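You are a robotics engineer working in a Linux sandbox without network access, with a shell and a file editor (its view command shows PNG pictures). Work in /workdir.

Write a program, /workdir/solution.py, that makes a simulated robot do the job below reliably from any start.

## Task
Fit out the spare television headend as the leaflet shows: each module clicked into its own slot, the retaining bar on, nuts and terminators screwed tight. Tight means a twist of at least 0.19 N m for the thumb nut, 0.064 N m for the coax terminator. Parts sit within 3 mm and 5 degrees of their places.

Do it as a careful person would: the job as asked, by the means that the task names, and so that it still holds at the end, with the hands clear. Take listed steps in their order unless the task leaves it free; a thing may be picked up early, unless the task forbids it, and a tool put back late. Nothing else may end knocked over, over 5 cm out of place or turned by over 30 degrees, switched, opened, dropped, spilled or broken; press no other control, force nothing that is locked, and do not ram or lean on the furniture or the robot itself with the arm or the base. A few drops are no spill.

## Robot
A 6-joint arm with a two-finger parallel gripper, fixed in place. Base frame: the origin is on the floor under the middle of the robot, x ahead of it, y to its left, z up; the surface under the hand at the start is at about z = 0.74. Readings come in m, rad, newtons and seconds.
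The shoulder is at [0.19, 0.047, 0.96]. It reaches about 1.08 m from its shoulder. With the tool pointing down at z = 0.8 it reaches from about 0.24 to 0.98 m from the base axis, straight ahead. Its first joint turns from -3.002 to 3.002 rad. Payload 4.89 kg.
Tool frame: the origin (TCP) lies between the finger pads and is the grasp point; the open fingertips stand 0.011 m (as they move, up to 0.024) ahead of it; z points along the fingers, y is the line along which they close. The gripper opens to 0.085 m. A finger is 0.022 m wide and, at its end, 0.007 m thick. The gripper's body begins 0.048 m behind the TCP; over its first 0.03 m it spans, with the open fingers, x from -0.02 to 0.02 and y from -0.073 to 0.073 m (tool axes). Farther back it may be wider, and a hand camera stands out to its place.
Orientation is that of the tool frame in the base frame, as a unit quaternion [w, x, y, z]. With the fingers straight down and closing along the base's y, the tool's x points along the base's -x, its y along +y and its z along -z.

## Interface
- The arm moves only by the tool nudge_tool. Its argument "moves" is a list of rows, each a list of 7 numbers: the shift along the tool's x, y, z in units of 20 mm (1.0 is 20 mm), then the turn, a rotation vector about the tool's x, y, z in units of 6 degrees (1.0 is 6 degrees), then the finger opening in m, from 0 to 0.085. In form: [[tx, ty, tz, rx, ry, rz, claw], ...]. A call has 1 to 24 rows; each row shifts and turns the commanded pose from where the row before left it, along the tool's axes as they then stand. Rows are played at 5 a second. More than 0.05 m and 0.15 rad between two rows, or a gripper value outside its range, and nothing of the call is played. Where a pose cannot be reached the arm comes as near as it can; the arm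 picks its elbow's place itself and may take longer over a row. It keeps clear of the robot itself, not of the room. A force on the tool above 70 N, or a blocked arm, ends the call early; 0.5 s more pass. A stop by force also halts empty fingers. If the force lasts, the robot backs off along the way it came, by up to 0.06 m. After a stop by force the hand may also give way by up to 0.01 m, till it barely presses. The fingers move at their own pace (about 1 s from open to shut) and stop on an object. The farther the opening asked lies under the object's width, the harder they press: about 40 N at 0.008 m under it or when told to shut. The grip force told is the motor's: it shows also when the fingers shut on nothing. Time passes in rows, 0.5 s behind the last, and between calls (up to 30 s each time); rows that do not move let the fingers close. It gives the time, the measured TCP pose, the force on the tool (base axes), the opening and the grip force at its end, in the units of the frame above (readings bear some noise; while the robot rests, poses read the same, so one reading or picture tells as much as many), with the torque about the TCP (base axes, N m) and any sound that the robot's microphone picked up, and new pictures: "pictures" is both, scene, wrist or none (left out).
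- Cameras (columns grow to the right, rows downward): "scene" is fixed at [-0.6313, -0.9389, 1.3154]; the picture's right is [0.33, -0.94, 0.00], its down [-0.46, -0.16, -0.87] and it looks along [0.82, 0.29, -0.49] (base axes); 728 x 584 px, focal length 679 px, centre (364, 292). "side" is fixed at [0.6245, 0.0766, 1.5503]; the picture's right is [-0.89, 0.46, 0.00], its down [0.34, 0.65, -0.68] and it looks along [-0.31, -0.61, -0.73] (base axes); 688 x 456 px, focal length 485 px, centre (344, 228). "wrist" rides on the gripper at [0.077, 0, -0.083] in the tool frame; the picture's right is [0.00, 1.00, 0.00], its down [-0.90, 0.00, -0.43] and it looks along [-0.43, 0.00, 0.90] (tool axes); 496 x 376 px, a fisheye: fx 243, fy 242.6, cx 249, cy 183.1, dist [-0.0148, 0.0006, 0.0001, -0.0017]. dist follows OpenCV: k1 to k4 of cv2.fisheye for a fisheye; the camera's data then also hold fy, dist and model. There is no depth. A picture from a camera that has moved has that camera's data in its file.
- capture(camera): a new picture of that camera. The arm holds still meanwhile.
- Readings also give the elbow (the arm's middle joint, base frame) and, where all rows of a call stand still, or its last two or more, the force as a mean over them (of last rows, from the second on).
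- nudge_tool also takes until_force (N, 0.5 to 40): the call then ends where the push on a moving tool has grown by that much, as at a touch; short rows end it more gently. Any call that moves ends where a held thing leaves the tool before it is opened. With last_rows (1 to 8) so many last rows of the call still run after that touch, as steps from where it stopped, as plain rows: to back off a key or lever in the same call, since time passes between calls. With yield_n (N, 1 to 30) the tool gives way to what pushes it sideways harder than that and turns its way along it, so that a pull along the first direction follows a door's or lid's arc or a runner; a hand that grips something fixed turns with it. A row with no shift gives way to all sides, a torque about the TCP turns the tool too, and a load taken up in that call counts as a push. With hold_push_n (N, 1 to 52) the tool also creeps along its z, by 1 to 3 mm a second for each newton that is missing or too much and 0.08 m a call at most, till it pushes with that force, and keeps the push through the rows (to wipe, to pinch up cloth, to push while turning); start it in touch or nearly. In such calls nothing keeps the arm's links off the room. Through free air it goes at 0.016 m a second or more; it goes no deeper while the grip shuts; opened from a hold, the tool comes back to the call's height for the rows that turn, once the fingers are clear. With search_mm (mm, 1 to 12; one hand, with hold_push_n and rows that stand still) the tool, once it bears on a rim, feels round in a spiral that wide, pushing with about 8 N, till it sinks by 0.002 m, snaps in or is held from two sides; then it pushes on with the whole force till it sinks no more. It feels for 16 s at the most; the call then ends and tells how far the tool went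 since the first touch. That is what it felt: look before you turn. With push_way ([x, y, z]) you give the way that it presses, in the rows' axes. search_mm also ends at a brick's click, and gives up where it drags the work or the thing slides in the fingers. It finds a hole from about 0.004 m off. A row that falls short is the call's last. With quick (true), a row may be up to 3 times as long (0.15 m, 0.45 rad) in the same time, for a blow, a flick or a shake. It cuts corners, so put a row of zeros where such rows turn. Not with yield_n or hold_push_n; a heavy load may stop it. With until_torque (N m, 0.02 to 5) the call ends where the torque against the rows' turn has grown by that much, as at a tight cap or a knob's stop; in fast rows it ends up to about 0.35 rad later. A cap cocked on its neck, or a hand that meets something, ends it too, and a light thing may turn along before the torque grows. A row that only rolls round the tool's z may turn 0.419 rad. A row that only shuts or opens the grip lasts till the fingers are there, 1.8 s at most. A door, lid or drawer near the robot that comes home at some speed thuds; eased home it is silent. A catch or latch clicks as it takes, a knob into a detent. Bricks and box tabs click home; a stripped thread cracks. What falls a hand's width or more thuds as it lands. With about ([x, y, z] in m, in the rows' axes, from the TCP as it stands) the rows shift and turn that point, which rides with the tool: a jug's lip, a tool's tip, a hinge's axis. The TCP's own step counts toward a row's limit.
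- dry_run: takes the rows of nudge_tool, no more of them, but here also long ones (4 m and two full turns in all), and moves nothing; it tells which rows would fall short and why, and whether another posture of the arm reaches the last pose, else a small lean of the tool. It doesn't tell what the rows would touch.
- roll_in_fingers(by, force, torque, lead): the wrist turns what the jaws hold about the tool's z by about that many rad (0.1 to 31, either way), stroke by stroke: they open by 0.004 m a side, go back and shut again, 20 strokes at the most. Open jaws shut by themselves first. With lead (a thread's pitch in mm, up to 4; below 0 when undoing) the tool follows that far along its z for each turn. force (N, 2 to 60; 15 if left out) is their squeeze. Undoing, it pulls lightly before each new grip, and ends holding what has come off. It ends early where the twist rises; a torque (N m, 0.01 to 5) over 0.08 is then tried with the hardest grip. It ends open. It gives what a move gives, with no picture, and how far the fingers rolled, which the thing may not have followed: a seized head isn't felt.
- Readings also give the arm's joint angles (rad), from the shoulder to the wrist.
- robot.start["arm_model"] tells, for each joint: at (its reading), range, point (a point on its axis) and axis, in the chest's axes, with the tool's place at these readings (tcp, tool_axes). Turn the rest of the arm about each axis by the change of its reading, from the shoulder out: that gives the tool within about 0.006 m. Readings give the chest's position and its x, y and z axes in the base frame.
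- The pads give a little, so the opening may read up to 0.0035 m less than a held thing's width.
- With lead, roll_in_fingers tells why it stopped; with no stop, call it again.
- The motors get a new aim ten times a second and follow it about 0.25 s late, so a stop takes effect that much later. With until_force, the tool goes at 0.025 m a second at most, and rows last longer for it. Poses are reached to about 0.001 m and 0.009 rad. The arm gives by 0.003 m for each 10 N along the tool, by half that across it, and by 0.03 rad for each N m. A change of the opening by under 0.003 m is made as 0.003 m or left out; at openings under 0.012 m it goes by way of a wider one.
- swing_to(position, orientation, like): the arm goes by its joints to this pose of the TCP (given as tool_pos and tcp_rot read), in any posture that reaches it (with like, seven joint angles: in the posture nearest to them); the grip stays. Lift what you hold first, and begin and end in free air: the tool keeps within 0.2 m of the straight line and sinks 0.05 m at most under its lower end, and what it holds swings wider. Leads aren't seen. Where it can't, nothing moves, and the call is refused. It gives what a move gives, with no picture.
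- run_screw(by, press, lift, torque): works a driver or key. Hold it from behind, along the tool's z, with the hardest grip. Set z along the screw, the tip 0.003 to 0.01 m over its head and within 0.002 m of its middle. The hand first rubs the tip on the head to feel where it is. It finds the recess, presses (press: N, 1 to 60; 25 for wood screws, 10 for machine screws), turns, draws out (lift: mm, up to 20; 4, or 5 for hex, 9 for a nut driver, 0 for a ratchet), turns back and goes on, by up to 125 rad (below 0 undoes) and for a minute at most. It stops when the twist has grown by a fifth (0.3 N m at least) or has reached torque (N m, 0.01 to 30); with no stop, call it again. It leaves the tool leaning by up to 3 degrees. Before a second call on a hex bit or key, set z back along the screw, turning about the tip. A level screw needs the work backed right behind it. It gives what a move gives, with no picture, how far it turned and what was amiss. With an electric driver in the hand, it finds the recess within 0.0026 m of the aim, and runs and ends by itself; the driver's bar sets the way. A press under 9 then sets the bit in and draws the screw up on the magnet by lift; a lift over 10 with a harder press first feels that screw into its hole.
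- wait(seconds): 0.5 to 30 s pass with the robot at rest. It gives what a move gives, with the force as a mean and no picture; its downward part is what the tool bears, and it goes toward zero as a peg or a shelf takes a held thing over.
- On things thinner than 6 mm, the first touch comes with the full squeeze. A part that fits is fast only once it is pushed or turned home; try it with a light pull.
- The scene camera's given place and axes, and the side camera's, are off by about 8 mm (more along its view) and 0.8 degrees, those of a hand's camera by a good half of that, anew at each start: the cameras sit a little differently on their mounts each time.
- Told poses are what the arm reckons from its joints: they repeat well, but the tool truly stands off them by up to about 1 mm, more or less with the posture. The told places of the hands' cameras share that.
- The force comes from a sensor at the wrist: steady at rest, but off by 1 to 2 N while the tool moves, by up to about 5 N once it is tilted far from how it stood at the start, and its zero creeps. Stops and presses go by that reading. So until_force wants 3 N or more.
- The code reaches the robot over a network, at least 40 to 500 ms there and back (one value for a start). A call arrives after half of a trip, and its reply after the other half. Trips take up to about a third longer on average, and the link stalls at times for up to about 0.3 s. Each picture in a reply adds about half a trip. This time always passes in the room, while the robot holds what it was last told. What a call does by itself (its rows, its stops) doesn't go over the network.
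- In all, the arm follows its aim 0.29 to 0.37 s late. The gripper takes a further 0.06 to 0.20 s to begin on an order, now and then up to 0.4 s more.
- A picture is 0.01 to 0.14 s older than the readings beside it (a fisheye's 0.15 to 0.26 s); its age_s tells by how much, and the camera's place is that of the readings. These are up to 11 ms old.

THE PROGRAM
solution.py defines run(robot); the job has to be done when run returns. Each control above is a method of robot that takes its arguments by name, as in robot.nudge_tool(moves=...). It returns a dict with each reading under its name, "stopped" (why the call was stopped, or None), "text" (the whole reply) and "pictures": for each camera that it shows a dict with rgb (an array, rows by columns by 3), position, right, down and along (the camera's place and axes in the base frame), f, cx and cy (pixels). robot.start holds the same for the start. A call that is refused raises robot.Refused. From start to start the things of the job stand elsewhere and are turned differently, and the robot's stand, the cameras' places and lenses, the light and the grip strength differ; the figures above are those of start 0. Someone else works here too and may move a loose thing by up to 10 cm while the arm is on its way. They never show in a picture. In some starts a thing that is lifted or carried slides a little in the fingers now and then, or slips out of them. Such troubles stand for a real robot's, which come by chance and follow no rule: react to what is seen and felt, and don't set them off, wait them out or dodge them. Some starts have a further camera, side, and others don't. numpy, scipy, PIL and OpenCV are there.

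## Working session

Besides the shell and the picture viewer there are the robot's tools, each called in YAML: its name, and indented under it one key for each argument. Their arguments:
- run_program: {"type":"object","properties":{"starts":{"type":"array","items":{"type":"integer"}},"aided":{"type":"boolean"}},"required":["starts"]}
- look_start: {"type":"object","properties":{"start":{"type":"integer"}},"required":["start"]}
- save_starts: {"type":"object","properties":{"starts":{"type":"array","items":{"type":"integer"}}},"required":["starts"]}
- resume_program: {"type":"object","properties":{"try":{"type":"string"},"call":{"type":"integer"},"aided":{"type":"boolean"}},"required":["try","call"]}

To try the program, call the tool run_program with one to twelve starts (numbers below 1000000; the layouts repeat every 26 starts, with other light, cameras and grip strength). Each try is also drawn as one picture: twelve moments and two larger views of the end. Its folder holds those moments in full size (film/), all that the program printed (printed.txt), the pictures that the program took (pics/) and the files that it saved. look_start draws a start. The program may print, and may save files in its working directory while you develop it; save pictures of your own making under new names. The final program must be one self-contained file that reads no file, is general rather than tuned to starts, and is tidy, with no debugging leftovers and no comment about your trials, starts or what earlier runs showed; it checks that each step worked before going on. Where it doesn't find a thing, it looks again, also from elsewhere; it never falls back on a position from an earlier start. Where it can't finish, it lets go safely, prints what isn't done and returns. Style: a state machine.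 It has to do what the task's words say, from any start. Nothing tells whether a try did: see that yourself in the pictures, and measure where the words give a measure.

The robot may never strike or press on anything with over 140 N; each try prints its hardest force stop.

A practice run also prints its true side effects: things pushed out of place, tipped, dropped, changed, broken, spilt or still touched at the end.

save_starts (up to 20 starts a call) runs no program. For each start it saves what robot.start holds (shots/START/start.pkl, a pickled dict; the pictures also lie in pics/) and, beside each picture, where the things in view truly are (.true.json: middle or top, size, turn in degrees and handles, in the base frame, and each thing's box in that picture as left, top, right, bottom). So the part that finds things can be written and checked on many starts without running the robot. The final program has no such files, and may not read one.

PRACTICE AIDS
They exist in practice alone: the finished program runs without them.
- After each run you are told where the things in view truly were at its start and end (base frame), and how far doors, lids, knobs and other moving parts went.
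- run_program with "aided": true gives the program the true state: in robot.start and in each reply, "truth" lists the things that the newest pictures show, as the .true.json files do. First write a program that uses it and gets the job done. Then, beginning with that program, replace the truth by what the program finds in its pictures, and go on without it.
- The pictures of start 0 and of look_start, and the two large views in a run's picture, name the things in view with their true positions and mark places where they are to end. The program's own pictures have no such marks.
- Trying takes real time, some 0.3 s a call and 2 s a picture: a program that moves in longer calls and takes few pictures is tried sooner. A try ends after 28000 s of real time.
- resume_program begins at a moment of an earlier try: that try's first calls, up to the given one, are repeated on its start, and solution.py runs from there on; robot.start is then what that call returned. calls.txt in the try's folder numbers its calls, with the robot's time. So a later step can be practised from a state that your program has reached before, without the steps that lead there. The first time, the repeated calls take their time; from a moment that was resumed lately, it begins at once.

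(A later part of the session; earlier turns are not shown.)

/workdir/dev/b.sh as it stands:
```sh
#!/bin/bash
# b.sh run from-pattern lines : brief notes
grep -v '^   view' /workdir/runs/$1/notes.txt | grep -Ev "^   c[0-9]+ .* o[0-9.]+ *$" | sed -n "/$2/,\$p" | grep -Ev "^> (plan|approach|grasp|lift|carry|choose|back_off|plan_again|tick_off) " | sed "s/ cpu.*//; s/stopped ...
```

run_program:
  starts: [102,103,104,105,106,107,108,109,110,111,112,113]
  aided: true

```text
start 102: the program ran to its end; ended at 1861 s after 474 calls; force stops 0; side effects: none; picture: runs/023_start102/film.png
truly, at the start (base frame, m): retaining bar middle [0.451, -0.443, 0.747], turned -133.0 degrees; power module middle [0.138, -0.633, 0.763], turned -180.0 degrees; fan module middle [0.263, -0.982, 0.758], turned 85.0 degrees; channel card middle [0.853, -0.398, 0.799], turned -117.0 degrees; channel card middle [0.734, -0.39, 0.799], turned -117.0 degrees; channel card middle [0.873, -0.357, 0.799], turned -117.0 degrees; channel card middle [0.796, -0.267, 0.799], turned -117.0 degrees; channel card middle [0.832, -0.44, 0.799], turned -117.0 degrees; channel card middle [0.775, -0.308, 0.799], turned -117.0 degrees; blank filler middle [0.858, -0.199, 0.752], turned 118.0 degrees; thumb nut middle [0.262, -0.464, 0.748], turned 2.0 degrees; thumb nut middle [0.223, -0.784, 0.748], turned -101.0 degrees; coax terminator middle [0.252, -0.726, 0.747], turned -167.0 degrees; coax terminator middle [0.501, -0.749, 0.747], turned -12.0 degrees
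truly, at the end (base frame, m): retaining bar middle [0.496, -0.531, 0.843], turned -135.0 degrees; power module middle [0.604, -0.482, 0.806], turned -135.0 degrees; fan module middle [0.445, -0.641, 0.806], turned -135.0 degrees; channel card middle [0.578, -0.508, 0.805], turned -135.0 degrees; channel card middle [0.56, -0.527, 0.805], turned -135.0 degrees; channel card middle [0.541, -0.545, 0.805], turned -135.0 degrees; channel card middle [0.523, -0.564, 0.805], turned -135.0 degrees; channel card middle [0.505, -0.582, 0.805], turned -135.0 degrees; channel card middle [0.486, -0.6, 0.805], turned -135.0 degrees; blank filler middle [0.468, -0.619, 0.809], turned -135.0 degrees; thumb nut middle [0.39, -0.636, 0.858], turned -60.0 degrees; thumb nut middle [0.602, -0.425, 0.858], turned 164.0 degrees; coax terminator middle [0.381, -0.686, 0.845], turned 74.0 degrees; coax terminator middle [0.41, -0.715, 0.845], turned -151.0 degrees; headend chassis middle [0.509, -0.58, 0.799], turned -135.0 degrees; module stand middle [0.348, -0.84, 0.758], turned -135.0 degrees
blank filler: it slipped out of the fingers
The headend is fitted out.

start 103: the program ran to its end; ended at 2465 s after 551 calls; force stops 0; side effects: none; picture: runs/023_start103/film.png
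truly, at the start (base frame, m): retaining bar middle [0.589, -0.376, 0.747], turned 102.0 degrees; power module middle [0.941, -0.312, 0.763], turned 0.0 degrees; fan module middle [0.94, -0.186, 0.758], turned -156.0 degrees; channel card middle [0.874, 0.17, 0.799], turned -113.0 degrees; channel card middle [0.754, 0.17, 0.799], turned -113.0 degrees; channel card middle [0.892, 0.212, 0.799], turned -113.0 degrees; channel card middle [0.808, 0.297, 0.799], turned -113.0 degrees; channel card middle [0.855, 0.127, 0.799], turned -113.0 degrees; channel card middle [0.79, 0.255, 0.799], turned -113.0 degrees; blank filler middle [0.6, -0.014, 0.752], turned -76.0 degrees; thumb nut middle [0.669, -0.138, 0.748], turned 171.0 degrees; thumb nut middle [0.872, -0.597, 0.748], turned 101.0 degrees; coax terminator middle [0.717, -0.505, 0.747], turned 167.0 degrees; headend chassis middle [0.77, -0.15, 0.799], turned -90.0 degrees
truly, at the end (base frame, m): retaining bar middle [0.726, -0.125, 0.843], turned 90.0 degrees; power module middle [0.768, -0.014, 0.806], turned -90.0 degrees; fan module middle [0.768, -0.239, 0.806], turned -90.0 degrees; channel card middle [0.769, -0.051, 0.805], turned -90.0 degrees; channel card middle [0.768, -0.077, 0.805], turned -90.0 degrees; channel card middle [0.768, -0.103, 0.805], turned -90.0 degrees; channel card middle [0.768, -0.129, 0.805], turned -90.0 degrees; channel card middle [0.768, -0.155, 0.805], turned -90.0 degrees; channel card middle [0.768, -0.181, 0.805], turned -90.0 degrees; blank filler middle [0.768, -0.207, 0.809], turned -90.0 degrees; thumb nut middle [0.726, 0.025, 0.858], turned -162.0 degrees; thumb nut middle [0.726, -0.274, 0.858], turned -2.0 degrees; coax terminator middle [0.796, -0.316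, 0.845], turned -53.0 degrees; coax terminator middle [0.754, -0.316, 0.845], turned -114.0 degrees; headend chassis middle [0.77, -0.15, 0.799], turned -90.0 degrees; module stand middle [0.84, -0.447, 0.758], turned -90.0 degrees
rear terminator: it is not where it was
rear terminator: it is not where it was
rear terminator: it is not where it was
rear terminator: it is not where it was
rear terminator: it is not where it was
The headend is fitted out.

start 104: the program ran to its end; ended at 1829 s after 482 calls; force stops 0; side effects: none; picture: runs/023_start104/film.png
truly, at the start (base frame, m): retaining bar middle [0.315, -0.905, 0.747], turned 55.0 degrees; power module middle [0.368, -0.724, 0.763], turned 132.0 degrees; fan module middle [-0.075, -0.927, 0.758], turned 84.0 degrees; channel card middle [0.62, -0.391, 0.799], turned -120.0 degrees; channel card middle [0.501, -0.377, 0.799], turned -120.0 degrees; channel card middle [0.643, -0.351, 0.799], turned -120.0 degrees; channel card middle [0.57, -0.257, 0.799], turned -120.0 degrees; channel card middle [0.597, -0.431, 0.799], turned -120.0 degrees; channel card middle [0.547, -0.297, 0.799], turned -120.0 degrees; blank filler middle [0.306, -0.443, 0.752], turned 125.0 degrees; thumb nut middle [0.032, -0.697, 0.748], turned -93.0 degrees; thumb nut middle [0.088, -0.821, 0.748], turned 84.0 degrees; coax terminator middle [0.02, -0.869, 0.747], turned -56.0 degrees; coax terminator middle [0.05, -0.611, 0.747], turned -128.0 degrees; headend chassis middle [0.332, -0.615, 0.799], turned -135.0 degrees; card stand middle [0.585, -0.345, 0.758], turned -120.0 degrees
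truly, at the end (base frame, m): retaining bar middle [0.32, -0.566, 0.843], turned 45.0 degrees; power module middle [0.427, -0.518, 0.806], turned -135.0 degrees; fan module middle [0.268, -0.677, 0.806], turned -135.0 degrees; channel card middle [0.401, -0.544, 0.805], turned -135.0 degrees; channel card middle [0.383, -0.562, 0.805], turned -135.0 degrees; channel card middle [0.365, -0.581, 0.805], turned -135.0 degrees; channel card middle [0.346, -0.599, 0.805], turned -135.0 degrees; channel card middle [0.328, -0.618, 0.805], turned -135.0 degrees; channel card middle [0.309, -0.636, 0.805], turned -135.0 degrees; blank filler middle [0.291, -0.654, 0.809], turned -135.0 degrees; thumb nut middle [0.425, -0.46, 0.858], turned -140.0 degrees; thumb nut middle [0.214, -0.672, 0.858], turned 36.0 degrees; coax terminator middle [0.204, -0.721, 0.845], turned 58.0 degrees; coax terminator middle [0.234, -0.751, 0.845], turned 81.0 degrees; headend chassis middle [0.332, -0.615, 0.799], turned -135.0 degrees; module stand middle [0.172, -0.875, 0.758], turned -135.0 degrees
blank filler: it slipped out of the fingers
The headend is fitted out.

start 105: the program ran to its end; ended at 1831 s after 456 calls; force stops 0; side effects: none; picture: runs/023_start105/film.png
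truly, at the start (base frame, m): retaining bar middle [0.299, -0.402, 0.747], turned 19.0 degrees; power module middle [0.337, -0.849, 0.763], turned 51.0 degrees; fan module middle [0.026, -0.868, 0.758], turned -68.0 degrees; channel card middle [0.606, -0.336, 0.799], turned -130.0 degrees; channel card middle [0.493, -0.3, 0.799], turned -130.0 degrees; channel card middle [0.636, -0.301, 0.799], turned -130.0 degrees; channel card middle [0.582, -0.195, 0.799], turned -130.0 degrees; channel card middle [0.577, -0.371, 0.799], turned -130.0 degrees; channel card middle [0.552, -0.23, 0.799], turned -130.0 degrees; blank filler middle [0.438, -0.206, 0.752], turned 139.0 degrees; thumb nut middle [0.065, -0.706, 0.748], turned -140.0 degrees; thumb nut middle [0.43, -0.703, 0.748], turned 132.0 degrees; coax terminator middle [0.125, -0.763, 0.747], turned -34.0 degrees; coax terminator middle [0.176, -0.58, 0.747], turned -21.0 degrees
truly, at the end (base frame, m): retaining bar middle [0.355, -0.531, 0.843], turned 45.0 degrees; power module middle [0.462, -0.482, 0.806], turned -135.0 degrees; fan module middle [0.303, -0.641, 0.806], turned -135.0 degrees; channel card middle [0.437, -0.509, 0.805], turned -135.0 degrees; channel card middle [0.418, -0.527, 0.805], turned -135.0 degrees; channel card middle [0.4, -0.545, 0.805], turned -135.0 degrees; channel card middle [0.381, -0.564, 0.805], turned -135.0 degrees; channel card middle [0.363, -0.582, 0.805], turned -135.0 degrees; channel card middle [0.345, -0.601, 0.805], turned -135.0 degrees; blank filler middle [0.326, -0.619, 0.809], turned -135.0 degrees; thumb nut middle [0.46, -0.425, 0.858], turned 179.0 degrees; thumb nut middle [0.249, -0.636, 0.858], turned 69.0 degrees; coax terminator middle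 [0.269, -0.716, 0.845], turned -111.0 degrees; coax terminator middle [0.239, -0.686, 0.845], turned 25.0 degrees; headend chassis middle [0.368, -0.58, 0.799], turned -135.0 degrees; module stand middle [0.207, -0.84, 0.758], turned -135.0 degrees
front terminator: it slipped out of the fingers
The headend is fitted out.

start 106: the program ran to its end; ended at 786 s after 233 calls; force stops 0; side effects: none; picture: runs/023_start106/film.png
truly, at the start (base frame, m): retaining bar middle [0.557, -0.7, 0.747], turned 54.0 degrees; power module middle [0.157, -0.663, 0.763], turned 43.0 degrees; fan module middle [0.01, -0.761, 0.758], turned 34.0 degrees; channel card middle [0.686, -0.478, 0.799], turned -136.0 degrees; channel card middle [0.577, -0.431, 0.799], turned -136.0 degrees; channel card middle [0.719, -0.446, 0.799], turned -136.0 degrees; channel card middle [0.676, -0.335, 0.799], turned -136.0 degrees; channel card middle [0.653, -0.51, 0.799], turned -136.0 degrees; channel card middle [0.643, -0.367, 0.799], turned -136.0 degrees; blank filler middle [0.746, -0.264, 0.752], turned -110.0 degrees; thumb nut middle [0.509, -0.861, 0.748], turned 135.0 degrees; thumb nut middle [0.245, -0.61, 0.748], turned -174.0 degrees; coax terminator middle [0.093, -0.92, 0.747], turned -163.0 degrees; coax terminator middle [0.35, -0.91, 0.747], turned -109.0 degrees
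truly, at the end (base frame, m): retaining bar middle [0.557, -0.7, 0.747], turned 54.0 degrees; power module middle [0.498, -0.518, 0.806], turned -135.0 degrees; fan module middle [0.01, -0.761, 0.758], turned 34.0 degrees; channel card middle [0.472, -0.544, 0.805], turned -135.0 degrees; channel card middle [0.454, -0.562, 0.805], turned -135.0 degrees; channel card middle [0.435, -0.581, 0.805], turned -135.0 degrees; channel card middle [0.417, -0.599, 0.806], turned -135.0 degrees; channel card middle [0.398, -0.618, 0.805], turned -135.0 degrees; channel card middle [0.38, -0.636, 0.805], turned -135.0 degrees; blank filler middle [0.746, -0.264, 0.752], turned -110.0 degrees; thumb nut middle [0.509, -0.861, 0.748], turned 135.0 degrees; thumb nut middle [0.245, -0.61, 0.748], turned -174.0 degrees; coax terminator middle [0.093, -0.92, 0.747], turned -163.0 degrees; coax terminator middle [0.35, -0.91, 0.747], turned -109.0 degrees; card stand middle [0.666, -0.424, 0.758], turned -136.0 degrees
blank filler: there is no clear way
blank filler: there is no clear way
blank filler: there is no clear way
blank filler: there is no clear way
blank filler: there is no clear way
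blank filler: there is no clear way
blank filler: there is no clear way
blank filler: there is no clear way
blank filler: there is no clear way
blank filler: there is no clear way
blank filler: there is no clear way
blank filler: there is no clear way
Not done: blank filler, fan module, retaining bar, left thumb nut, right thumb nut, front terminator, rear terminator

start 107: the program ran to its end; ended at 1820 s after 427 calls; force stops 0; side effects: none; picture: runs/023_start107/film.png
truly, at the start (base frame, m): retaining bar middle [0.541, 0.534, 0.747], turned 154.0 degrees; power module middle [0.691, 0.008, 0.763], turned -179.0 degrees; fan module middle [0.555, 0.136, 0.758], turned -57.0 degrees; channel card middle [0.303, 0.777, 0.799], turned -30.0 degrees; channel card middle [0.288, 0.659, 0.799], turned -30.0 degrees; channel card middle [0.263, 0.8, 0.799], turned -30.0 degrees; channel card middle [0.168, 0.727, 0.799], turned -30.0 degrees; channel card middle [0.343, 0.754, 0.799], turned -30.0 degrees; channel card middle [0.208, 0.704, 0.799], turned -30.0 degrees; blank filler middle [0.198, 0.501, 0.752], turned 134.0 degrees; thumb nut middle [0.377, 0.373, 0.748], turned 160.0 degrees; thumb nut middle [0.615, 0.208, 0.748], turned 158.0 degrees; coax terminator middle [0.742, 0.384, 0.747], turned 134.0 degrees; coax terminator middle [0.472, 0.193, 0.747], turned -64.0 degrees; module stand middle [0.698, 0.278, 0.758], turned -45.0 degrees; headend chassis middle [0.438, 0.439, 0.799], turned -45.0 degrees
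truly, at the end (base frame, m): retaining bar middle [0.389, 0.427, 0.843], turned -45.0 degrees; power module middle [0.341, 0.533, 0.806], turned -45.0 degrees; fan module middle [0.5, 0.374, 0.806], turned -45.0 degrees; channel card middle [0.367, 0.507, 0.805], turned -45.0 degrees; channel card middle [0.385, 0.489, 0.805], turned -45.0 degrees; channel card middle [0.404, 0.471, 0.805], turned -45.0 degrees; channel card middle [0.422, 0.452, 0.805], turned -45.0 degrees; channel card middle [0.44, 0.434, 0.805], turned -45.0 degrees; channel card middle [0.459, 0.416, 0.805], turned -45.0 degrees; blank filler middle [0.477, 0.397, 0.809], turned -45.0 degrees; thumb nut middle [0.283, 0.531, 0.858], turned -138.0 degrees; thumb nut middle [0.495, 0.32, 0.858], turned 61.0 degrees; coax terminator middle [0.574, 0.34, 0.845], turned 20.0 degrees; coax terminator middle [0.544, 0.31, 0.845], turned -135.0 degrees; headend chassis middle [0.438, 0.439, 0.799], turned -45.0 degrees; module stand middle [0.698, 0.278, 0.758], turned -45.0 degrees
fan module: it is not where it was
The headend is fitted out.

start 108: the program ran to its end; ended at 1887 s after 475 calls; force stops 0; side effects: none; picture: runs/023_start108/film.png
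truly, at the start (base frame, m): retaining bar middle [0.652, -0.579, 0.747], turned 52.0 degrees; power module middle [0.429, -0.89, 0.763], turned -107.0 degrees; fan module middle [0.186, -0.997, 0.758], turned -124.0 degrees; channel card middle [0.652, -0.413, 0.799], turned -137.0 degrees; channel card middle [0.544, -0.363, 0.799], turned -137.0 degrees; channel card middle [0.686, -0.381, 0.799], turned -137.0 degrees; channel card middle [0.645, -0.269, 0.799], turned -137.0 degrees; channel card middle [0.619, -0.444, 0.799], turned -137.0 degrees; channel card middle [0.611, -0.301, 0.799], turned -137.0 degrees; blank filler middle [0.455, -0.321, 0.752], turned 140.0 degrees; thumb nut middle [0.231, -0.49, 0.748], turned -160.0 degrees; thumb nut middle [0.187, -0.813, 0.748], turned -69.0 degrees; coax terminator middle [0.05, -0.828, 0.747], turned 105.0 degrees; coax terminator middle [0.028, -0.875, 0.747], turned -170.0 degrees
truly, at the end (base frame, m): retaining bar middle [0.461, -0.565, 0.843], turned 45.0 degrees; power module middle [0.569, -0.518, 0.806], turned -135.0 degrees; fan module middle [0.41, -0.677, 0.806], turned -135.0 degrees; channel card middle [0.543, -0.544, 0.805], turned -135.0 degrees; channel card middle [0.524, -0.562, 0.805], turned -135.0 degrees; channel card middle [0.506, -0.581, 0.805], turned -135.0 degrees; channel card middle [0.487, -0.599, 0.805], turned -135.0 degrees; channel card middle [0.469, -0.618, 0.805], turned -135.0 degrees; channel card middle [0.451, -0.636, 0.805], turned -135.0 degrees; blank filler middle [0.432, -0.654, 0.809], turned -135.0 degrees; thumb nut middle [0.566, -0.46, 0.858], turned 89.0 degrees; thumb nut middle [0.355, -0.672, 0.858], turned -108.0 degrees; coax terminator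 middle [0.345, -0.721, 0.845], turned -126.0 degrees; coax terminator middle [0.375, -0.751, 0.845], turned 128.0 degrees; headend chassis middle [0.474, -0.615, 0.799], turned -135.0 degrees; module stand middle [0.313, -0.875, 0.758], turned -135.0 degrees
left thumb nut: it is not where it was
left thumb nut: it slipped out of the fingers
The headend is fitted out.

start 109: the program ran to its end; ended at 1941 s after 458 calls; force stops 0; side effects: none; picture: runs/023_start109/film.png
truly, at the start (base frame, m): retaining bar middle [0.528, -0.127, 0.747], turned 107.0 degrees; power module middle [0.662, -0.525, 0.763], turned -26.0 degrees; fan module middle [0.775, -0.705, 0.758], turned -154.0 degrees; channel card middle [0.779, 0.172, 0.799], turned -66.0 degrees; channel card middle [0.697, 0.086, 0.799], turned -66.0 degrees; channel card middle [0.76, 0.214, 0.799], turned -66.0 degrees; channel card middle [0.641, 0.212, 0.799], turned -66.0 degrees; channel card middle [0.797, 0.13, 0.799], turned -66.0 degrees; channel card middle [0.66, 0.17, 0.799], turned -66.0 degrees; blank filler middle [0.834, -0.104, 0.752], turned 36.0 degrees; thumb nut middle [0.554, -0.512, 0.748], turned 39.0 degrees; thumb nut middle [0.598, -0.64, 0.748], turned 100.0 degrees; coax terminator middle [0.652, -0.716, 0.747], turned 91.0 degrees; coax terminator middle [0.606, -0.362, 0.747], turned 142.0 degrees; headend chassis middle [0.72, -0.2, 0.799], turned -90.0 degrees; module stand middle [0.79, -0.497, 0.758], turned -90.0 degrees
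truly, at the end (base frame, m): retaining bar middle [0.676, -0.175, 0.843], turned 90.0 degrees; power module middle [0.718, -0.064, 0.806], turned -90.0 degrees; fan module middle [0.718, -0.289, 0.806], turned -90.0 degrees; channel card middle [0.718, -0.101, 0.805], turned -90.0 degrees; channel card middle [0.718, -0.127, 0.805], turned -90.0 degrees; channel card middle [0.718, -0.153, 0.805], turned -90.0 degrees; channel card middle [0.718, -0.179, 0.805], turned -90.0 degrees; channel card middle [0.718, -0.205, 0.805], turned -90.0 degrees; channel card middle [0.718, -0.231, 0.805], turned -90.0 degrees; blank filler middle [0.718, -0.257, 0.809], turned -90.0 degrees; thumb nut middle [0.676, -0.025, 0.858], turned 8.0 degrees; thumb nut middle [0.676, -0.324, 0.858], turned 20.0 degrees; coax terminator middle [0.746, -0.366, 0.845], turned -76.0 degrees; coax terminator middle [0.704, -0.366, 0.845], turned -86.0 degrees; headend chassis middle [0.72, -0.2, 0.799], turned -90.0 degrees; module stand middle [0.79, -0.497, 0.758], turned -90.0 degrees
fan module: it slipped out of the fingers
The headend is fitted out.

start 110: the program ran to its end; ended at 1837 s after 484 calls; force stops 0; side effects: none; picture: runs/023_start110/film.png
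truly, at the start (base frame, m): retaining bar middle [0.258, -0.436, 0.747], turned -147.0 degrees; power module middle [-0.051, -0.955, 0.763], turned 88.0 degrees; fan module middle [0.491, -0.762, 0.758], turned 12.0 degrees; channel card middle [0.67, -0.507, 0.799], turned -144.0 degrees; channel card middle [0.568, -0.445, 0.799], turned -144.0 degrees; channel card middle [0.707, -0.481, 0.799], turned -144.0 degrees; channel card middle [0.68, -0.364, 0.799], turned -144.0 degrees; channel card middle [0.632, -0.534, 0.799], turned -144.0 degrees; channel card middle [0.643, -0.391, 0.799], turned -144.0 degrees; blank filler middle [0.637, -0.636, 0.752], turned 125.0 degrees; thumb nut middle [0.053, -0.643, 0.748], turned -61.0 degrees; thumb nut middle [0.094, -0.848, 0.748], turned -129.0 degrees; coax terminator middle [0.151, -0.661, 0.747], turned 86.0 degrees; coax terminator middle [-0.001, -0.712, 0.747], turned 140.0 degrees; headend chassis middle [0.368, -0.651, 0.799], turned -135.0 degrees
truly, at the end (base frame, m): retaining bar middle [0.355, -0.601, 0.843], turned 45.0 degrees; power module middle [0.462, -0.553, 0.806], turned -135.0 degrees; fan module middle [0.303, -0.712, 0.806], turned -135.0 degrees; channel card middle [0.436, -0.579, 0.805], turned -135.0 degrees; channel card middle [0.418, -0.598, 0.805], turned -135.0 degrees; channel card middle [0.4, -0.616, 0.805], turned -135.0 degrees; channel card middle [0.381, -0.634, 0.805], turned -135.0 degrees; channel card middle [0.363, -0.653, 0.805], turned -135.0 degrees; channel card middle [0.344, -0.671, 0.805], turned -135.0 degrees; blank filler middle [0.326, -0.689, 0.809], turned -135.0 degrees; thumb nut middle [0.46, -0.495, 0.858], turned -92.0 degrees; thumb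 nut middle [0.249, -0.707, 0.858], turned 129.0 degrees; coax terminator middle [0.239, -0.756, 0.845], turned -117.0 degrees; coax terminator middle [0.268, -0.786, 0.845], turned 162.0 degrees; headend chassis middle [0.367, -0.65, 0.799], turned -135.0 degrees; module stand middle [0.207, -0.91, 0.758], turned -135.0 degrees
green card: it slipped out of the fingers
rear terminator: it slipped out of the fingers
The headend is fitted out.

start 111: the program ran to its end; ended at 1925 s after 489 calls; force stops 0; side effects: none; picture: runs/023_start111/film.png
truly, at the start (base frame, m): retaining bar middle [0.688, -0.577, 0.747], turned 55.0 degrees; power module middle [0.318, -0.463, 0.763], turned -158.0 degrees; fan module middle [0.202, -0.915, 0.758], turned 117.0 degrees; channel card middle [0.722, -0.308, 0.799], turned -148.0 degrees; channel card middle [0.625, -0.239, 0.799], turned -148.0 degrees; channel card middle [0.761, -0.284, 0.799], turned -148.0 degrees; channel card middle [0.743, -0.166, 0.799], turned -148.0 degrees; channel card middle [0.683, -0.332, 0.799], turned -148.0 degrees; channel card middle [0.703, -0.19, 0.799], turned -148.0 degrees; blank filler middle [0.576, -0.15, 0.752], turned -139.0 degrees; thumb nut middle [0.05, -0.696, 0.748], turned 25.0 degrees; thumb nut middle [0.295, -0.654, 0.748], turned 35.0 degrees; coax terminator middle [0.514, -0.666, 0.747], turned 164.0 degrees; coax terminator middle [0.496, -0.745, 0.747], turned 145.0 degrees; headend chassis middle [0.509, -0.509, 0.799], turned -135.0 degrees
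truly, at the end (base frame, m): retaining bar middle [0.496, -0.46, 0.843], turned 45.0 degrees; power module middle [0.604, -0.411, 0.806], turned -135.0 degrees; fan module middle [0.445, -0.571, 0.806], turned -135.0 degrees; channel card middle [0.578, -0.438, 0.805], turned -135.0 degrees; channel card middle [0.56, -0.456, 0.805], turned -135.0 degrees; channel card middle [0.541, -0.475, 0.805], turned -135.0 degrees; channel card middle [0.523, -0.493, 0.805], turned -135.0 degrees; channel card middle [0.505, -0.511, 0.805], turned -135.0 degrees; channel card middle [0.486, -0.53, 0.805], turned -135.0 degrees; blank filler middle [0.468, -0.548, 0.809], turned -135.0 degrees; thumb nut middle [0.39, -0.566, 0.858], turned -46.0 degrees; thumb nut middle [0.602, -0.354, 0.858], turned -12.0 degrees; coax terminator middle [0.41, -0.645, 0.845], turned -93.0 degrees; coax terminator middle [0.38, -0.615, 0.845], turned 133.0 degrees; headend chassis middle [0.509, -0.509, 0.799], turned -135.0 degrees; module stand middle [0.348, -0.769, 0.758], turned -135.0 degrees
The headend is fitted out.

start 112: the program ran to its end; ended at 2022 s after 532 calls; force stops 0; side effects: none; picture: runs/023_start112/film.png
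truly, at the start (base frame, m): retaining bar middle [0.407, 0.308, 0.747], turned -102.0 degrees; power module middle [0.82, 0.346, 0.763], turned 112.0 degrees; fan module middle [0.572, -0.107, 0.758], turned -61.0 degrees; channel card middle [0.648, 0.643, 0.799], turned -83.0 degrees; channel card middle [0.544, 0.584, 0.799], turned -83.0 degrees; channel card middle [0.642, 0.689, 0.799], turned -83.0 degrees; channel card middle [0.527, 0.721, 0.799], turned -83.0 degrees; channel card middle [0.653, 0.597, 0.799], turned -83.0 degrees; channel card middle [0.533, 0.675, 0.799], turned -83.0 degrees; blank filler middle [0.442, 0.532, 0.752], turned 44.0 degrees; thumb nut middle [0.583, 0.083, 0.748], turned -103.0 degrees; thumb nut middle [0.868, 0.217, 0.748], turned -13.0 degrees; coax terminator middle [0.921, -0.012, 0.747], turned -23.0 degrees; coax terminator middle [0.686, -0.053, 0.747], turned -151.0 degrees; headend chassis middle [0.67, 0.35, 0.799], turned -90.0 degrees
truly, at the end (base frame, m): retaining bar middle [0.626, 0.375, 0.843], turned -90.0 degrees; power module middle [0.668, 0.486, 0.806], turned -90.0 degrees; fan module middle [0.668, 0.261, 0.806], turned -90.0 degrees; channel card middle [0.668, 0.449, 0.805], turned -90.0 degrees; channel card middle [0.668, 0.423, 0.805], turned -90.0 degrees; channel card middle [0.668, 0.397, 0.805], turned -90.0 degrees; channel card middle [0.668, 0.371, 0.805], turned -90.0 degrees; channel card middle [0.668, 0.345, 0.805], turned -90.0 degrees; channel card middle [0.668, 0.319, 0.805], turned -90.0 degrees; blank filler middle [0.668, 0.293, 0.809], turned -90.0 degrees; thumb nut middle [0.626, 0.226, 0.858], turned -49.0 degrees; thumb nut middle [0.626, 0.525, 0.858],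 turned 59.0 degrees; coax terminator middle [0.696, 0.184, 0.845], turned 150.0 degrees; coax terminator middle [0.654, 0.184, 0.845], turned -60.0 degrees; headend chassis middle [0.67, 0.35, 0.799], turned -90.0 degrees; module stand middle [0.74, 0.052, 0.758], turned -90.0 degrees
blank filler: it did not go into its slot
blank filler: it did not go into its slot
front terminator: it slipped out of the fingers
rear terminator: it slipped out of the fingers
The headend is fitted out.

start 113: the program ran to its end; ended at 1904 s after 460 calls; force stops 0; side effects: none; picture: runs/023_start113/film.png
truly, at the start (base frame, m): retaining bar middle [0.355, 0.388, 0.747], turned 114.0 degrees; power module middle [0.738, 0.12, 0.763], turned -30.0 degrees; fan module middle [0.483, -0.16, 0.758], turned -175.0 degrees; channel card middle [0.733, 0.562, 0.799], turned -91.0 degrees; channel card middle [0.623, 0.517, 0.799], turned -91.0 degrees; channel card middle [0.734, 0.608, 0.799], turned -91.0 degrees; channel card middle [0.624, 0.655, 0.799], turned -91.0 degrees; channel card middle [0.733, 0.516, 0.799], turned -91.0 degrees; channel card middle [0.624, 0.609, 0.799], turned -91.0 degrees; blank filler middle [0.359, 0.462, 0.761], turned 18.0 degrees; thumb nut middle [0.583, -0.188, 0.748], turned 111.0 degrees; thumb nut middle [0.455, 0.135, 0.748], turned 164.0 degrees; coax terminator middle [0.754, -0.013, 0.747], turned -63.0 degrees; coax terminator middle [0.277, -0.065, 0.747], turned -107.0 degrees
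truly, at the end (base frame, m): retaining bar middle [0.526, 0.274, 0.843], turned 90.0 degrees; power module middle [0.568, 0.386, 0.806], turned -90.0 degrees; fan module middle [0.568, 0.161, 0.806], turned -90.0 degrees; channel card middle [0.568, 0.349, 0.805], turned -90.0 degrees; channel card middle [0.568, 0.323, 0.805], turned -90.0 degrees; channel card middle [0.568, 0.297, 0.805], turned -90.0 degrees; channel card middle [0.568, 0.271, 0.805], turned -90.0 degrees; channel card middle [0.568, 0.245, 0.805], turned -90.0 degrees; channel card middle [0.568, 0.219, 0.805], turned -90.0 degrees; blank filler middle [0.568, 0.193, 0.809], turned -90.0 degrees; thumb nut middle [0.526, 0.126, 0.858], turned 1.0 degrees; thumb nut middle [0.526, 0.425, 0.858], turned -135.0 degrees; coax terminator middle [0.554, 0.084, 0.845], turned -103.0 degrees; coax terminator middle [0.596, 0.084, 0.845], turned -142.0 degrees; headend chassis middle [0.57, 0.25, 0.799], turned -90.0 degrees; module stand middle [0.64, -0.048, 0.758], turned -90.0 degrees
front terminator: it slipped out of the fingers
rear terminator: it is not where it was
The headend is fitted out.
```

```bash
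cd /workdir/dev; W=190 ./b.sh 023_start106 '^> inspect blank' 40; echo; grep -E "^  (find|follow|at seat|confirm|level|polish) rear|^!!|^> (search|inspect) rear" ../runs/023_start103/notes.txt | cut -c1-130 | head -60
```

```text
> inspect blank filler t584
  follow blank filler 0.83 at[-491,-5,11] tilt90 moved 2.0 TRUE[-1.6,0.4,0.5]
  level blank filler 1.00 at[-491,-5,12] tilt89 moved 0.0 TRUE[-1.5,0.1,-1.2]
  plan cost 0.80 stops 0 grasp 17 w36 lift 0.025
!! blank filler: there is no clear way
   c184 p[741.1,-262.0,848.6] d[0.7,-0.2,0.3] F[-0.5,0.5,-0.1] o0.0852 {uf25}  
> inspect blank filler t607
  follow blank filler 0.83 at[-491,-5,11] tilt90 moved 2.3 TRUE[-1.9,0.1,0.3]
  level blank filler 1.00 at[-491,-5,12] tilt89 moved 0.0 TRUE[-1.9,-0.2,-1.2]
  plan cost 0.80 stops 0 grasp 17 w36 lift 0.025
!! blank filler: there is no clear way
   c187 p[740.4,-261.8,849.0] d[0.1,-0.3,0.2] F[-0.4,0.6,0.0] o0.0852 {uf25}  
> inspect blank filler t623
  follow blank filler 0.83 at[-491,-5,11] tilt90 moved 2.4 TRUE[-1.6,0.2,0.5]
  level blank filler 1.00 at[-491,-5,12] tilt89 moved 0.0 TRUE[-1.5,-0.1,-1.2]
  plan cost 0.80 stops 0 grasp 17 w36 lift 0.025
!! blank filler: there is no clear way
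   c190 p[740.8,-260.9,848.6] d[0.1,-0.2,0.0] F[-0.6,0.6,-0.5] o0.0852 {uf25}  
> inspect blank filler t638
  follow blank filler 0.83 at[-491,-5,10] tilt90 moved 2.6 TRUE[-1.6,0.2,0.6]
  level blank filler 1.00 at[-491,-6,12] tilt89 moved 0.0 TRUE[-1.4,-0.1,-1.2]
  plan cost 0.80 stops 0 grasp 17 w36 lift 0.025
!! blank filler: there is no clear way
   c193 p[740.4,-261.3,849.3] d[0.5,-0.2,0.7] F[-0.6,0.6,-0.3] o0.0852 {uf25}  
> inspect blank filler t653
  follow blank filler 0.83 at[-491,-5,10] tilt90 moved 2.5 TRUE[-1.6,0.2,0.5]
  level blank filler 1.00 at[-491,-6,12] tilt89 moved 0.0 TRUE[-1.5,-0.1,-1.2]
  plan cost 0.80 stops 0 grasp 17 w36 lift 0.025
!! blank filler: there is no clear way
   c196 p[739.8,-260.9,848.6] d[-0.2,0.1,-0.1] F[-0.3,0.6,0.1] o0.0852 {uf25}  
> inspect blank filler t669
  follow blank filler 0.81 at[-491,-5,11] tilt90 moved 2.1 TRUE[-1.6,0.2,0.1]
  level blank filler 1.00 at[-491,-5,12] tilt89 moved 0.0 TRUE[-1.5,-0.1,-1.2]
  plan cost 0.80 stops 0 grasp 17 w36 lift 0.025
!! blank filler: there is no clear way
   c199 p[740.5,-261.0,848.5] d[0.5,0.2,-0.3] F[0.0,0.7,-0.1] o0.0852 {uf25}  
> inspect blank filler t687
  follow blank filler 0.84 at[-491,-5,10] tilt90 moved 2.8 TRUE[-1.9,0.1,0.8]
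  level blank filler 1.00 at[-491,-5,12] tilt89 moved 0.0 TRUE[-1.8,-0.2,-1.2]
  plan cost 0.80 stops 0 grasp 17 w36 lift 0.025

  find rear terminator 0.71 at[113,78,7] tilt90 TRUE[-0.4,0.6,-1.1] cpu44
> inspect rear terminator t1772 w2573
  follow rear terminator 0.72 at[113,78,7] tilt90 moved 20.2 TRUE[0.2,0.8,-1.1] cpu152
  level rear terminator 1.00 at[112,77,7] tilt90 moved 0.0 TRUE[0.3,0.8,-1.2] cpu155
  confirm rear terminator 0.00 at[112,77,7] tilt90 moved 0.0 TRUE[0.3,0.8,-1.2] cpu180
!! rear terminator: it is not where it was
> inspect rear terminator t1852 w2686
  follow rear terminator 0.80 at[112,77,7] tilt90 moved 20.3 TRUE[0.4,0.5,-1.1] cpu183
  level rear terminator 1.00 at[112,77,7] tilt90 moved 0.0 TRUE[0.4,0.3,-1.2] cpu189
  confirm rear terminator 0.00 at[112,77,7] tilt90 moved 0.0 TRUE[0.4,0.3,-1.2] cpu230
!! rear terminator: it is not where it was
> inspect rear terminator t1920 w2794
  follow rear terminator 0.80 at[112,77,7] tilt90 moved 0.3 TRUE[0.4,0.4,-1.0] cpu232
  level rear terminator 1.00 at[112,77,7] tilt90 moved 0.0 TRUE[0.3,0.3,-1.2] cpu239
  confirm rear terminator 0.00 at[112,77,7] tilt90 moved 0.0 TRUE[0.3,0.3,-1.2] cpu273
!! rear terminator: it is not where it was
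> inspect rear terminator t1990 w2901
  follow rear terminator 0.81 at[112,77,7] tilt90 moved 0.4 TRUE[0.3,0.6,-1.0] cpu276
  level rear terminator 1.00 at[112,77,7] tilt90 moved 0.0 TRUE[0.3,0.3,-1.2] cpu279
  confirm rear terminator 0.00 at[112,77,7] tilt90 moved 0.0 TRUE[0.3,0.3,-1.2] cpu311
!! rear terminator: it is not where it was
> inspect rear terminator t2057 w3005
  follow rear terminator 0.79 at[112,78,7] tilt90 moved 0.6 TRUE[0.1,0.7,-1.2] cpu314
  level rear terminator 1.00 at[112,77,7] tilt90 moved 0.0 TRUE[0.5,0.4,-1.2] cpu321
  confirm rear terminator 0.00 at[112,77,7] tilt90 moved 0.0 TRUE[0.5,0.4,-1.2] cpu355
!! rear terminator: it is not where it was
> inspect rear terminator t2126 w3110
  follow rear terminator 0.82 at[112,77,7] tilt90 moved 0.4 TRUE[0.3,0.7,-1.1] cpu357
  level rear terminator 1.00 at[112,77,7] tilt90 moved 0.0 TRUE[0.3,0.1,-1.2] cpu363
  confirm rear terminator 0.69 at[113,77,7] tilt90 moved 1.1 TRUE[0.5,1.2,-1.2] cpu398
  level rear terminator 1.00 at[112,77,7] tilt90 moved 0.0 TRUE[0.3,0.0,-1.2] cpu398
> inspect rear terminator t2233 w3269
  follow rear terminator 0.64 at[9,-220,6] tilt90 moved 2.0 TRUE[3.8,0.8,-0.3] cpu402
  find rear terminator 0.85 at[9,-217,7] tilt90 moved 20.4 TRUE[0.3,0.8,-1.1] cpu403
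  level rear terminator 1.00 at[9,-217,7] tilt90 moved 0.0 TRUE[0.2,0.9,-1.2] cpu405
  confirm rear terminator 0.82 at[8,-217,7] tilt90 moved 1.0 TRUE[0.0,-0.0,-1.0] cpu409
  level rear terminator 1.00 at[9,-217,7] tilt90 moved 0.0 TRUE[0.2,0.8,-1.2] cpu409
> inspect rear terminator t2307 w3377
  follow rear terminator 0.74 at[168,-219,12] tilt179 moved 21.0 TRUE[0.0,-0.1,-2.7] cpu413
  level rear terminator 1.00 at[169,-219,10] tilt0 moved 0.0 TRUE[0.0,0.4,-0.9] cpu413
  confirm rear terminator 0.80 at[169,-219,10] tilt0 moved 0.1 TRUE[0.1,0.5,-0.9] cpu414
  level rear terminator 1.00 at[169,-219,10] tilt0 moved 0.0 TRUE[0.1,0.5,-0.9] cpu414
```

```bash
cd /workdir; cat src/d_space.py; cat dev/t_way.py
```

```text
from c_models import *  # BUILD-DROP

# --------------------------------------------------------------------------------------------
# Keeping clear
# --------------------------------------------------------------------------------------------
PEDESTAL = Shape(box((-300, 170), 480, (0, 805)), cylinder(190, (800, 1040), (60, 0)))
FAR = 0.05  # room beyond this is not told apart


class Solids:
    """Placed shapes, as boxes and cylinders to measure distances from."""

    def __init__(self, placed):
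        prisms = [(prism, T @ prism.middle) for shape, T in placed for prism in shape.prisms]
        self.origin = np.array([T[:3, 3] for _, T in prisms])
        self.axes = np.array([T[:3, :3] for _, T in prisms])
        self.half = np.array([prism.half for prism, _ in prisms])
        self.rounding = np.array([prism.rounding for prism, _ in prisms])
        self.extent = np.einsum("nij,nj->ni", np.abs(self.axes), self.half)

    def room(self, balls):
        """The least distance from any of the balls (x, y, z, radius)."""
        points, radius = balls[:, :3], balls[:, 3:]
        low, high = (points - radius).min(axis=0) - FAR, (points + radius).max(axis=0) + FAR
        near = np.all((self.origin + self.extent > low) & (self.origin - self.extent < high), axis=1)
        if not near.any():
            return FAR
        out = np.abs((points - self.origin[near, None]) @ self.axes[near]) - self.half[near, None]
        rounding = self.rounding[near, None]

        def joined(a, b):
            return np.sqrt(np.maximum(a, 0) ** 2 + np.maximum(b, 0) ** 2) + np.minimum(np.maximum(a, b), 0)

        distance = joined(joined(out[..., 0] + rounding, out[..., 1] + rounding) - rounding, out[..., 2])
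        return min(FAR, (distance - radius.T).min())


def carried(T, balls):
    return np.column_stack([apply(T, balls[:, :3]), balls[:, 3]])


class Space:
    """The room that the table, the placed shapes and the robot itself leave to the arm."""

    def __init__(self, kinematics, table, placed):
        self.kin, self.table = kinematics, table
        self.doubt = 2 * MM  # how far the shapes may stand off their measured places
        self.solids = Solids(list(placed) + [(PEDESTAL, np.eye(4))])

    def room_of(self, balls):
        return min(self.solids.room(balls) - self.doubt, (balls[:, 2] - balls[:, 3]).min() - self.table)

    def arm_room(self, q):
        shoulder, elbow, wrist, tool = self.kin.links(q)
        upper = apply(shoulder, [(0, self.kin.offset, z) for z in np.linspace(0, self.kin.upper, 8)])
        fore = apply(elbow, [(0, 0.01, z) for z in np.linspace(0, self.kin.fore, 8)])
        joints = apply(wrist, [(0, self.kin.offset, 0), (self.kin.wrist, self.kin.offset, 0)])
        hand = apply(tool, [(0, 0, 0.0), (0, 0.045, -0.06), (0, -0.045, -0.06), (0.07, 0, -0.11), (0, 0, -0.15)])
        apart = np.linalg.norm(hand[:, None] - np.vstack([upper, fore]), axis=2).min()
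        balls = np.column_stack([np.vstack([fore[3:], joints]), np.full(7, 0.07)])
        return min(self.room_of(balls), apart - 0.095)

    def room(self, T, opening, load=None, q=None):
        """Room left to the hand, its load (balls in the tool frame) and the arm; below zero if there is none."""
        q = self.kin.solve(T) if q is None else q
        if q is None:
            return -1.0
        hand = Hand.at(opening).balls
        room = self.room_of(carried(T, hand if load is None else np.vstack([hand, load])))
        return room if room < -FAR else min(room, self.arm_room(q))

    def raised(self, T, rise):
        """Joint angles for the pose lifted by `rise`, drawn in toward the base where the reach needs it."""
        inward = -unit(np.r_[T[:2, 3] - self.kin.base[:2], 0])
        for pull in (0, 0.02, 0.05, 0.09, 0.14, -0.04, -0.08):
            q = self.kin.solve(shift(*(rise * UP + pull * inward)) @ T)
            if q is not None:
                return q
        return None

    def route(self, q_from, goal, opening, load, margin):
        """Joint waypoints of the lowest clear way to the goal, or None."""
        q_to, start = self.kin.solve(goal), self.kin.forward(q_from)
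        if q_to is None or self.room(goal, opening, load, q_to) < -4 * MM:
            return None
        ends = [(T[:3, 3], self.room(T, opening, load, q)) for T, q in ((start, q_from), (goal, q_to))]
        slack = min(0, self.kin.slack(q_from)) - 0.02

        def need(point):
            """Near its ends the way may have as little room as they have."""
            needs = [(np.linalg.norm(point - end), room - 1.5 * MM) for end, room in ends]
            return min(margin, *[room if far < 0.12 else max(room, 0) + 0.2 * (far - 0.1) for far, room in needs])

        def clear(a, b):
            count = int(np.abs(b - a) @ (1.0, 0.9, 0.6, 0.35, 0.3, 0.2) / 0.015) + 1
            for i in sorted(range(count + 1), key=lambda i: (i % 4, i)):
                q = a + (b - a) * i / count
                T = self.kin.forward(q)
                if self.kin.slack(q) < slack or self.room(T, opening, load, q) < need(T[:3, 3]):
                    return False
            return True

        def over(q, T, room):
            rises = [(0, q)] + [(rise, self.raised(T, rise)) for rise in (0.025, 0.05, 0.08, 0.11, 0.15, 0.2, 0.27, 0.35)]
            return [(rise, top, functools.cache(functools.partial(clear, q, top)))
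                    for rise, top in rises if top is not None and (room > -4 * MM or rise > 0.06)]

        def across(a, b):
            """Straight on, or else round the robot's post."""
            if all(self.kin.slack(q) >= slack for q in np.linspace(a, b, 20)):
                return [a, b]
            behind, ahead = sorted((a, b), key=lambda q: q[0])
            return [a, np.r_[min(ahead[0], -1.75), behind[1:]], b]

        pairs = itertools.product(over(q_from, start, ends[0][1]), over(q_to, goal, ends[1][1]))
        for (_, up, can_rise), (_, down, can_sink) in sorted(pairs, key=lambda pair: pair[0][0] + pair[1][0]):
            way = across(up, down)
            if can_rise() and can_sink() and all(map(clear, way, way[1:])):
                return [q_from, *way, q_to]
        return None
from rec import *
LOG.on=False
def setup(run,call):
    R=Run(run); s=run.split('start')[1]
    kin=Kinematics(pickle.load(open(f'/workdir/shots/{s}/start.pkl','rb')))
    f=[f for f in R.F if f['call']<=call][-1]
    sc,t,vs=R.scene(f); t.pose=f['pose']
    keep={x.name:x.pose for x in sc.things}
    f0=R.fits('footprint')[0]; sc.map_table([R.V[i] for i in f0['views']])
    f1=R.fits('follow')[1]; s1,_,_=R.scene(f1)
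    for x,y in zip(sc.things,s1.things): x.pose=y.pose
    sc.map_clutter([R.V[i] for i in range(22)])
    for x in sc.things: x.pose=keep[x.name]
    return R,kin,sc,t,vs
def why(space,q,opening,load):
    T=space.kin.forward(q); hand=Hand.at(opening).balls
    return f"q{q.round(2)} hand {space.room_of(carried(T,hand))*1e3:.0f} load {space.room_of(carried(T,load))*1e3 if load is not None else 0:.0f} arm {space.arm_room(q)*1e3:.0f} slack {space.kin.slack(q):.2f}"
def scan(space,q,opening,load):
    T=space.kin.forward(q); print('  at',T[:3,3].round(3),'z',T[:3,2].round(2),why(space,q,opening,load))
    for rise in (0.025,0.05,0.08,0.11,0.15,0.2,0.27):
        top=space.raised(T,rise)
        if top is None: print('   ',rise,None); continue
        qs=np.linspace(q,top,9); rooms=[space.room(space.kin.forward(x),opening,load,x) for x in qs]
        print('   ',rise,(np.array(rooms)*1e3).round().astype(int),why(space,qs[np.argmin(rooms)],opening,load))
if __name__=='__main__':
  for run,call in (('021_start95',434),('021_start94',470),('021_start96',372)):
    R,kin,sc,t,vs=setup(run,call); print(run,t.name,len(sc.clutter))
    mv=Planner(sc,kin,t).from_rest()
    if '95' in run:
        space=sc.space(kin); scan(space,kin.solve(vs[-1].tool),mv.grasp.gape,None); scan(space,kin.solve(mv.tool@shift(z=-STAND_OFF)),mv.grasp.gape,None)
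    else:
        held=inv(mv.tool)@t.pose; t.pose=None; space=sc.space(kin); load=load_of(t,held)
        scan(space,kin.solve(shift(z=mv.lift)@mv.tool),mv.grasp.width,load)
        goal=sc.chassis.pose@mv.target if mv.to_seat else mv.target
        scan(space,kin.solve(shift(z=t.hover if mv.to_seat else LIFT)@goal@inv(held)),mv.grasp.width,load)
```

save_starts:
  starts: [103,106]

```text
shots/103: start.pkl, pics/000_scene.true.json, pics/000_wrist.true.json, pics/000_side.true.json
shots/106: start.pkl, pics/000_scene.true.json, pics/000_wrist.true.json, pics/000_side.true.json
```

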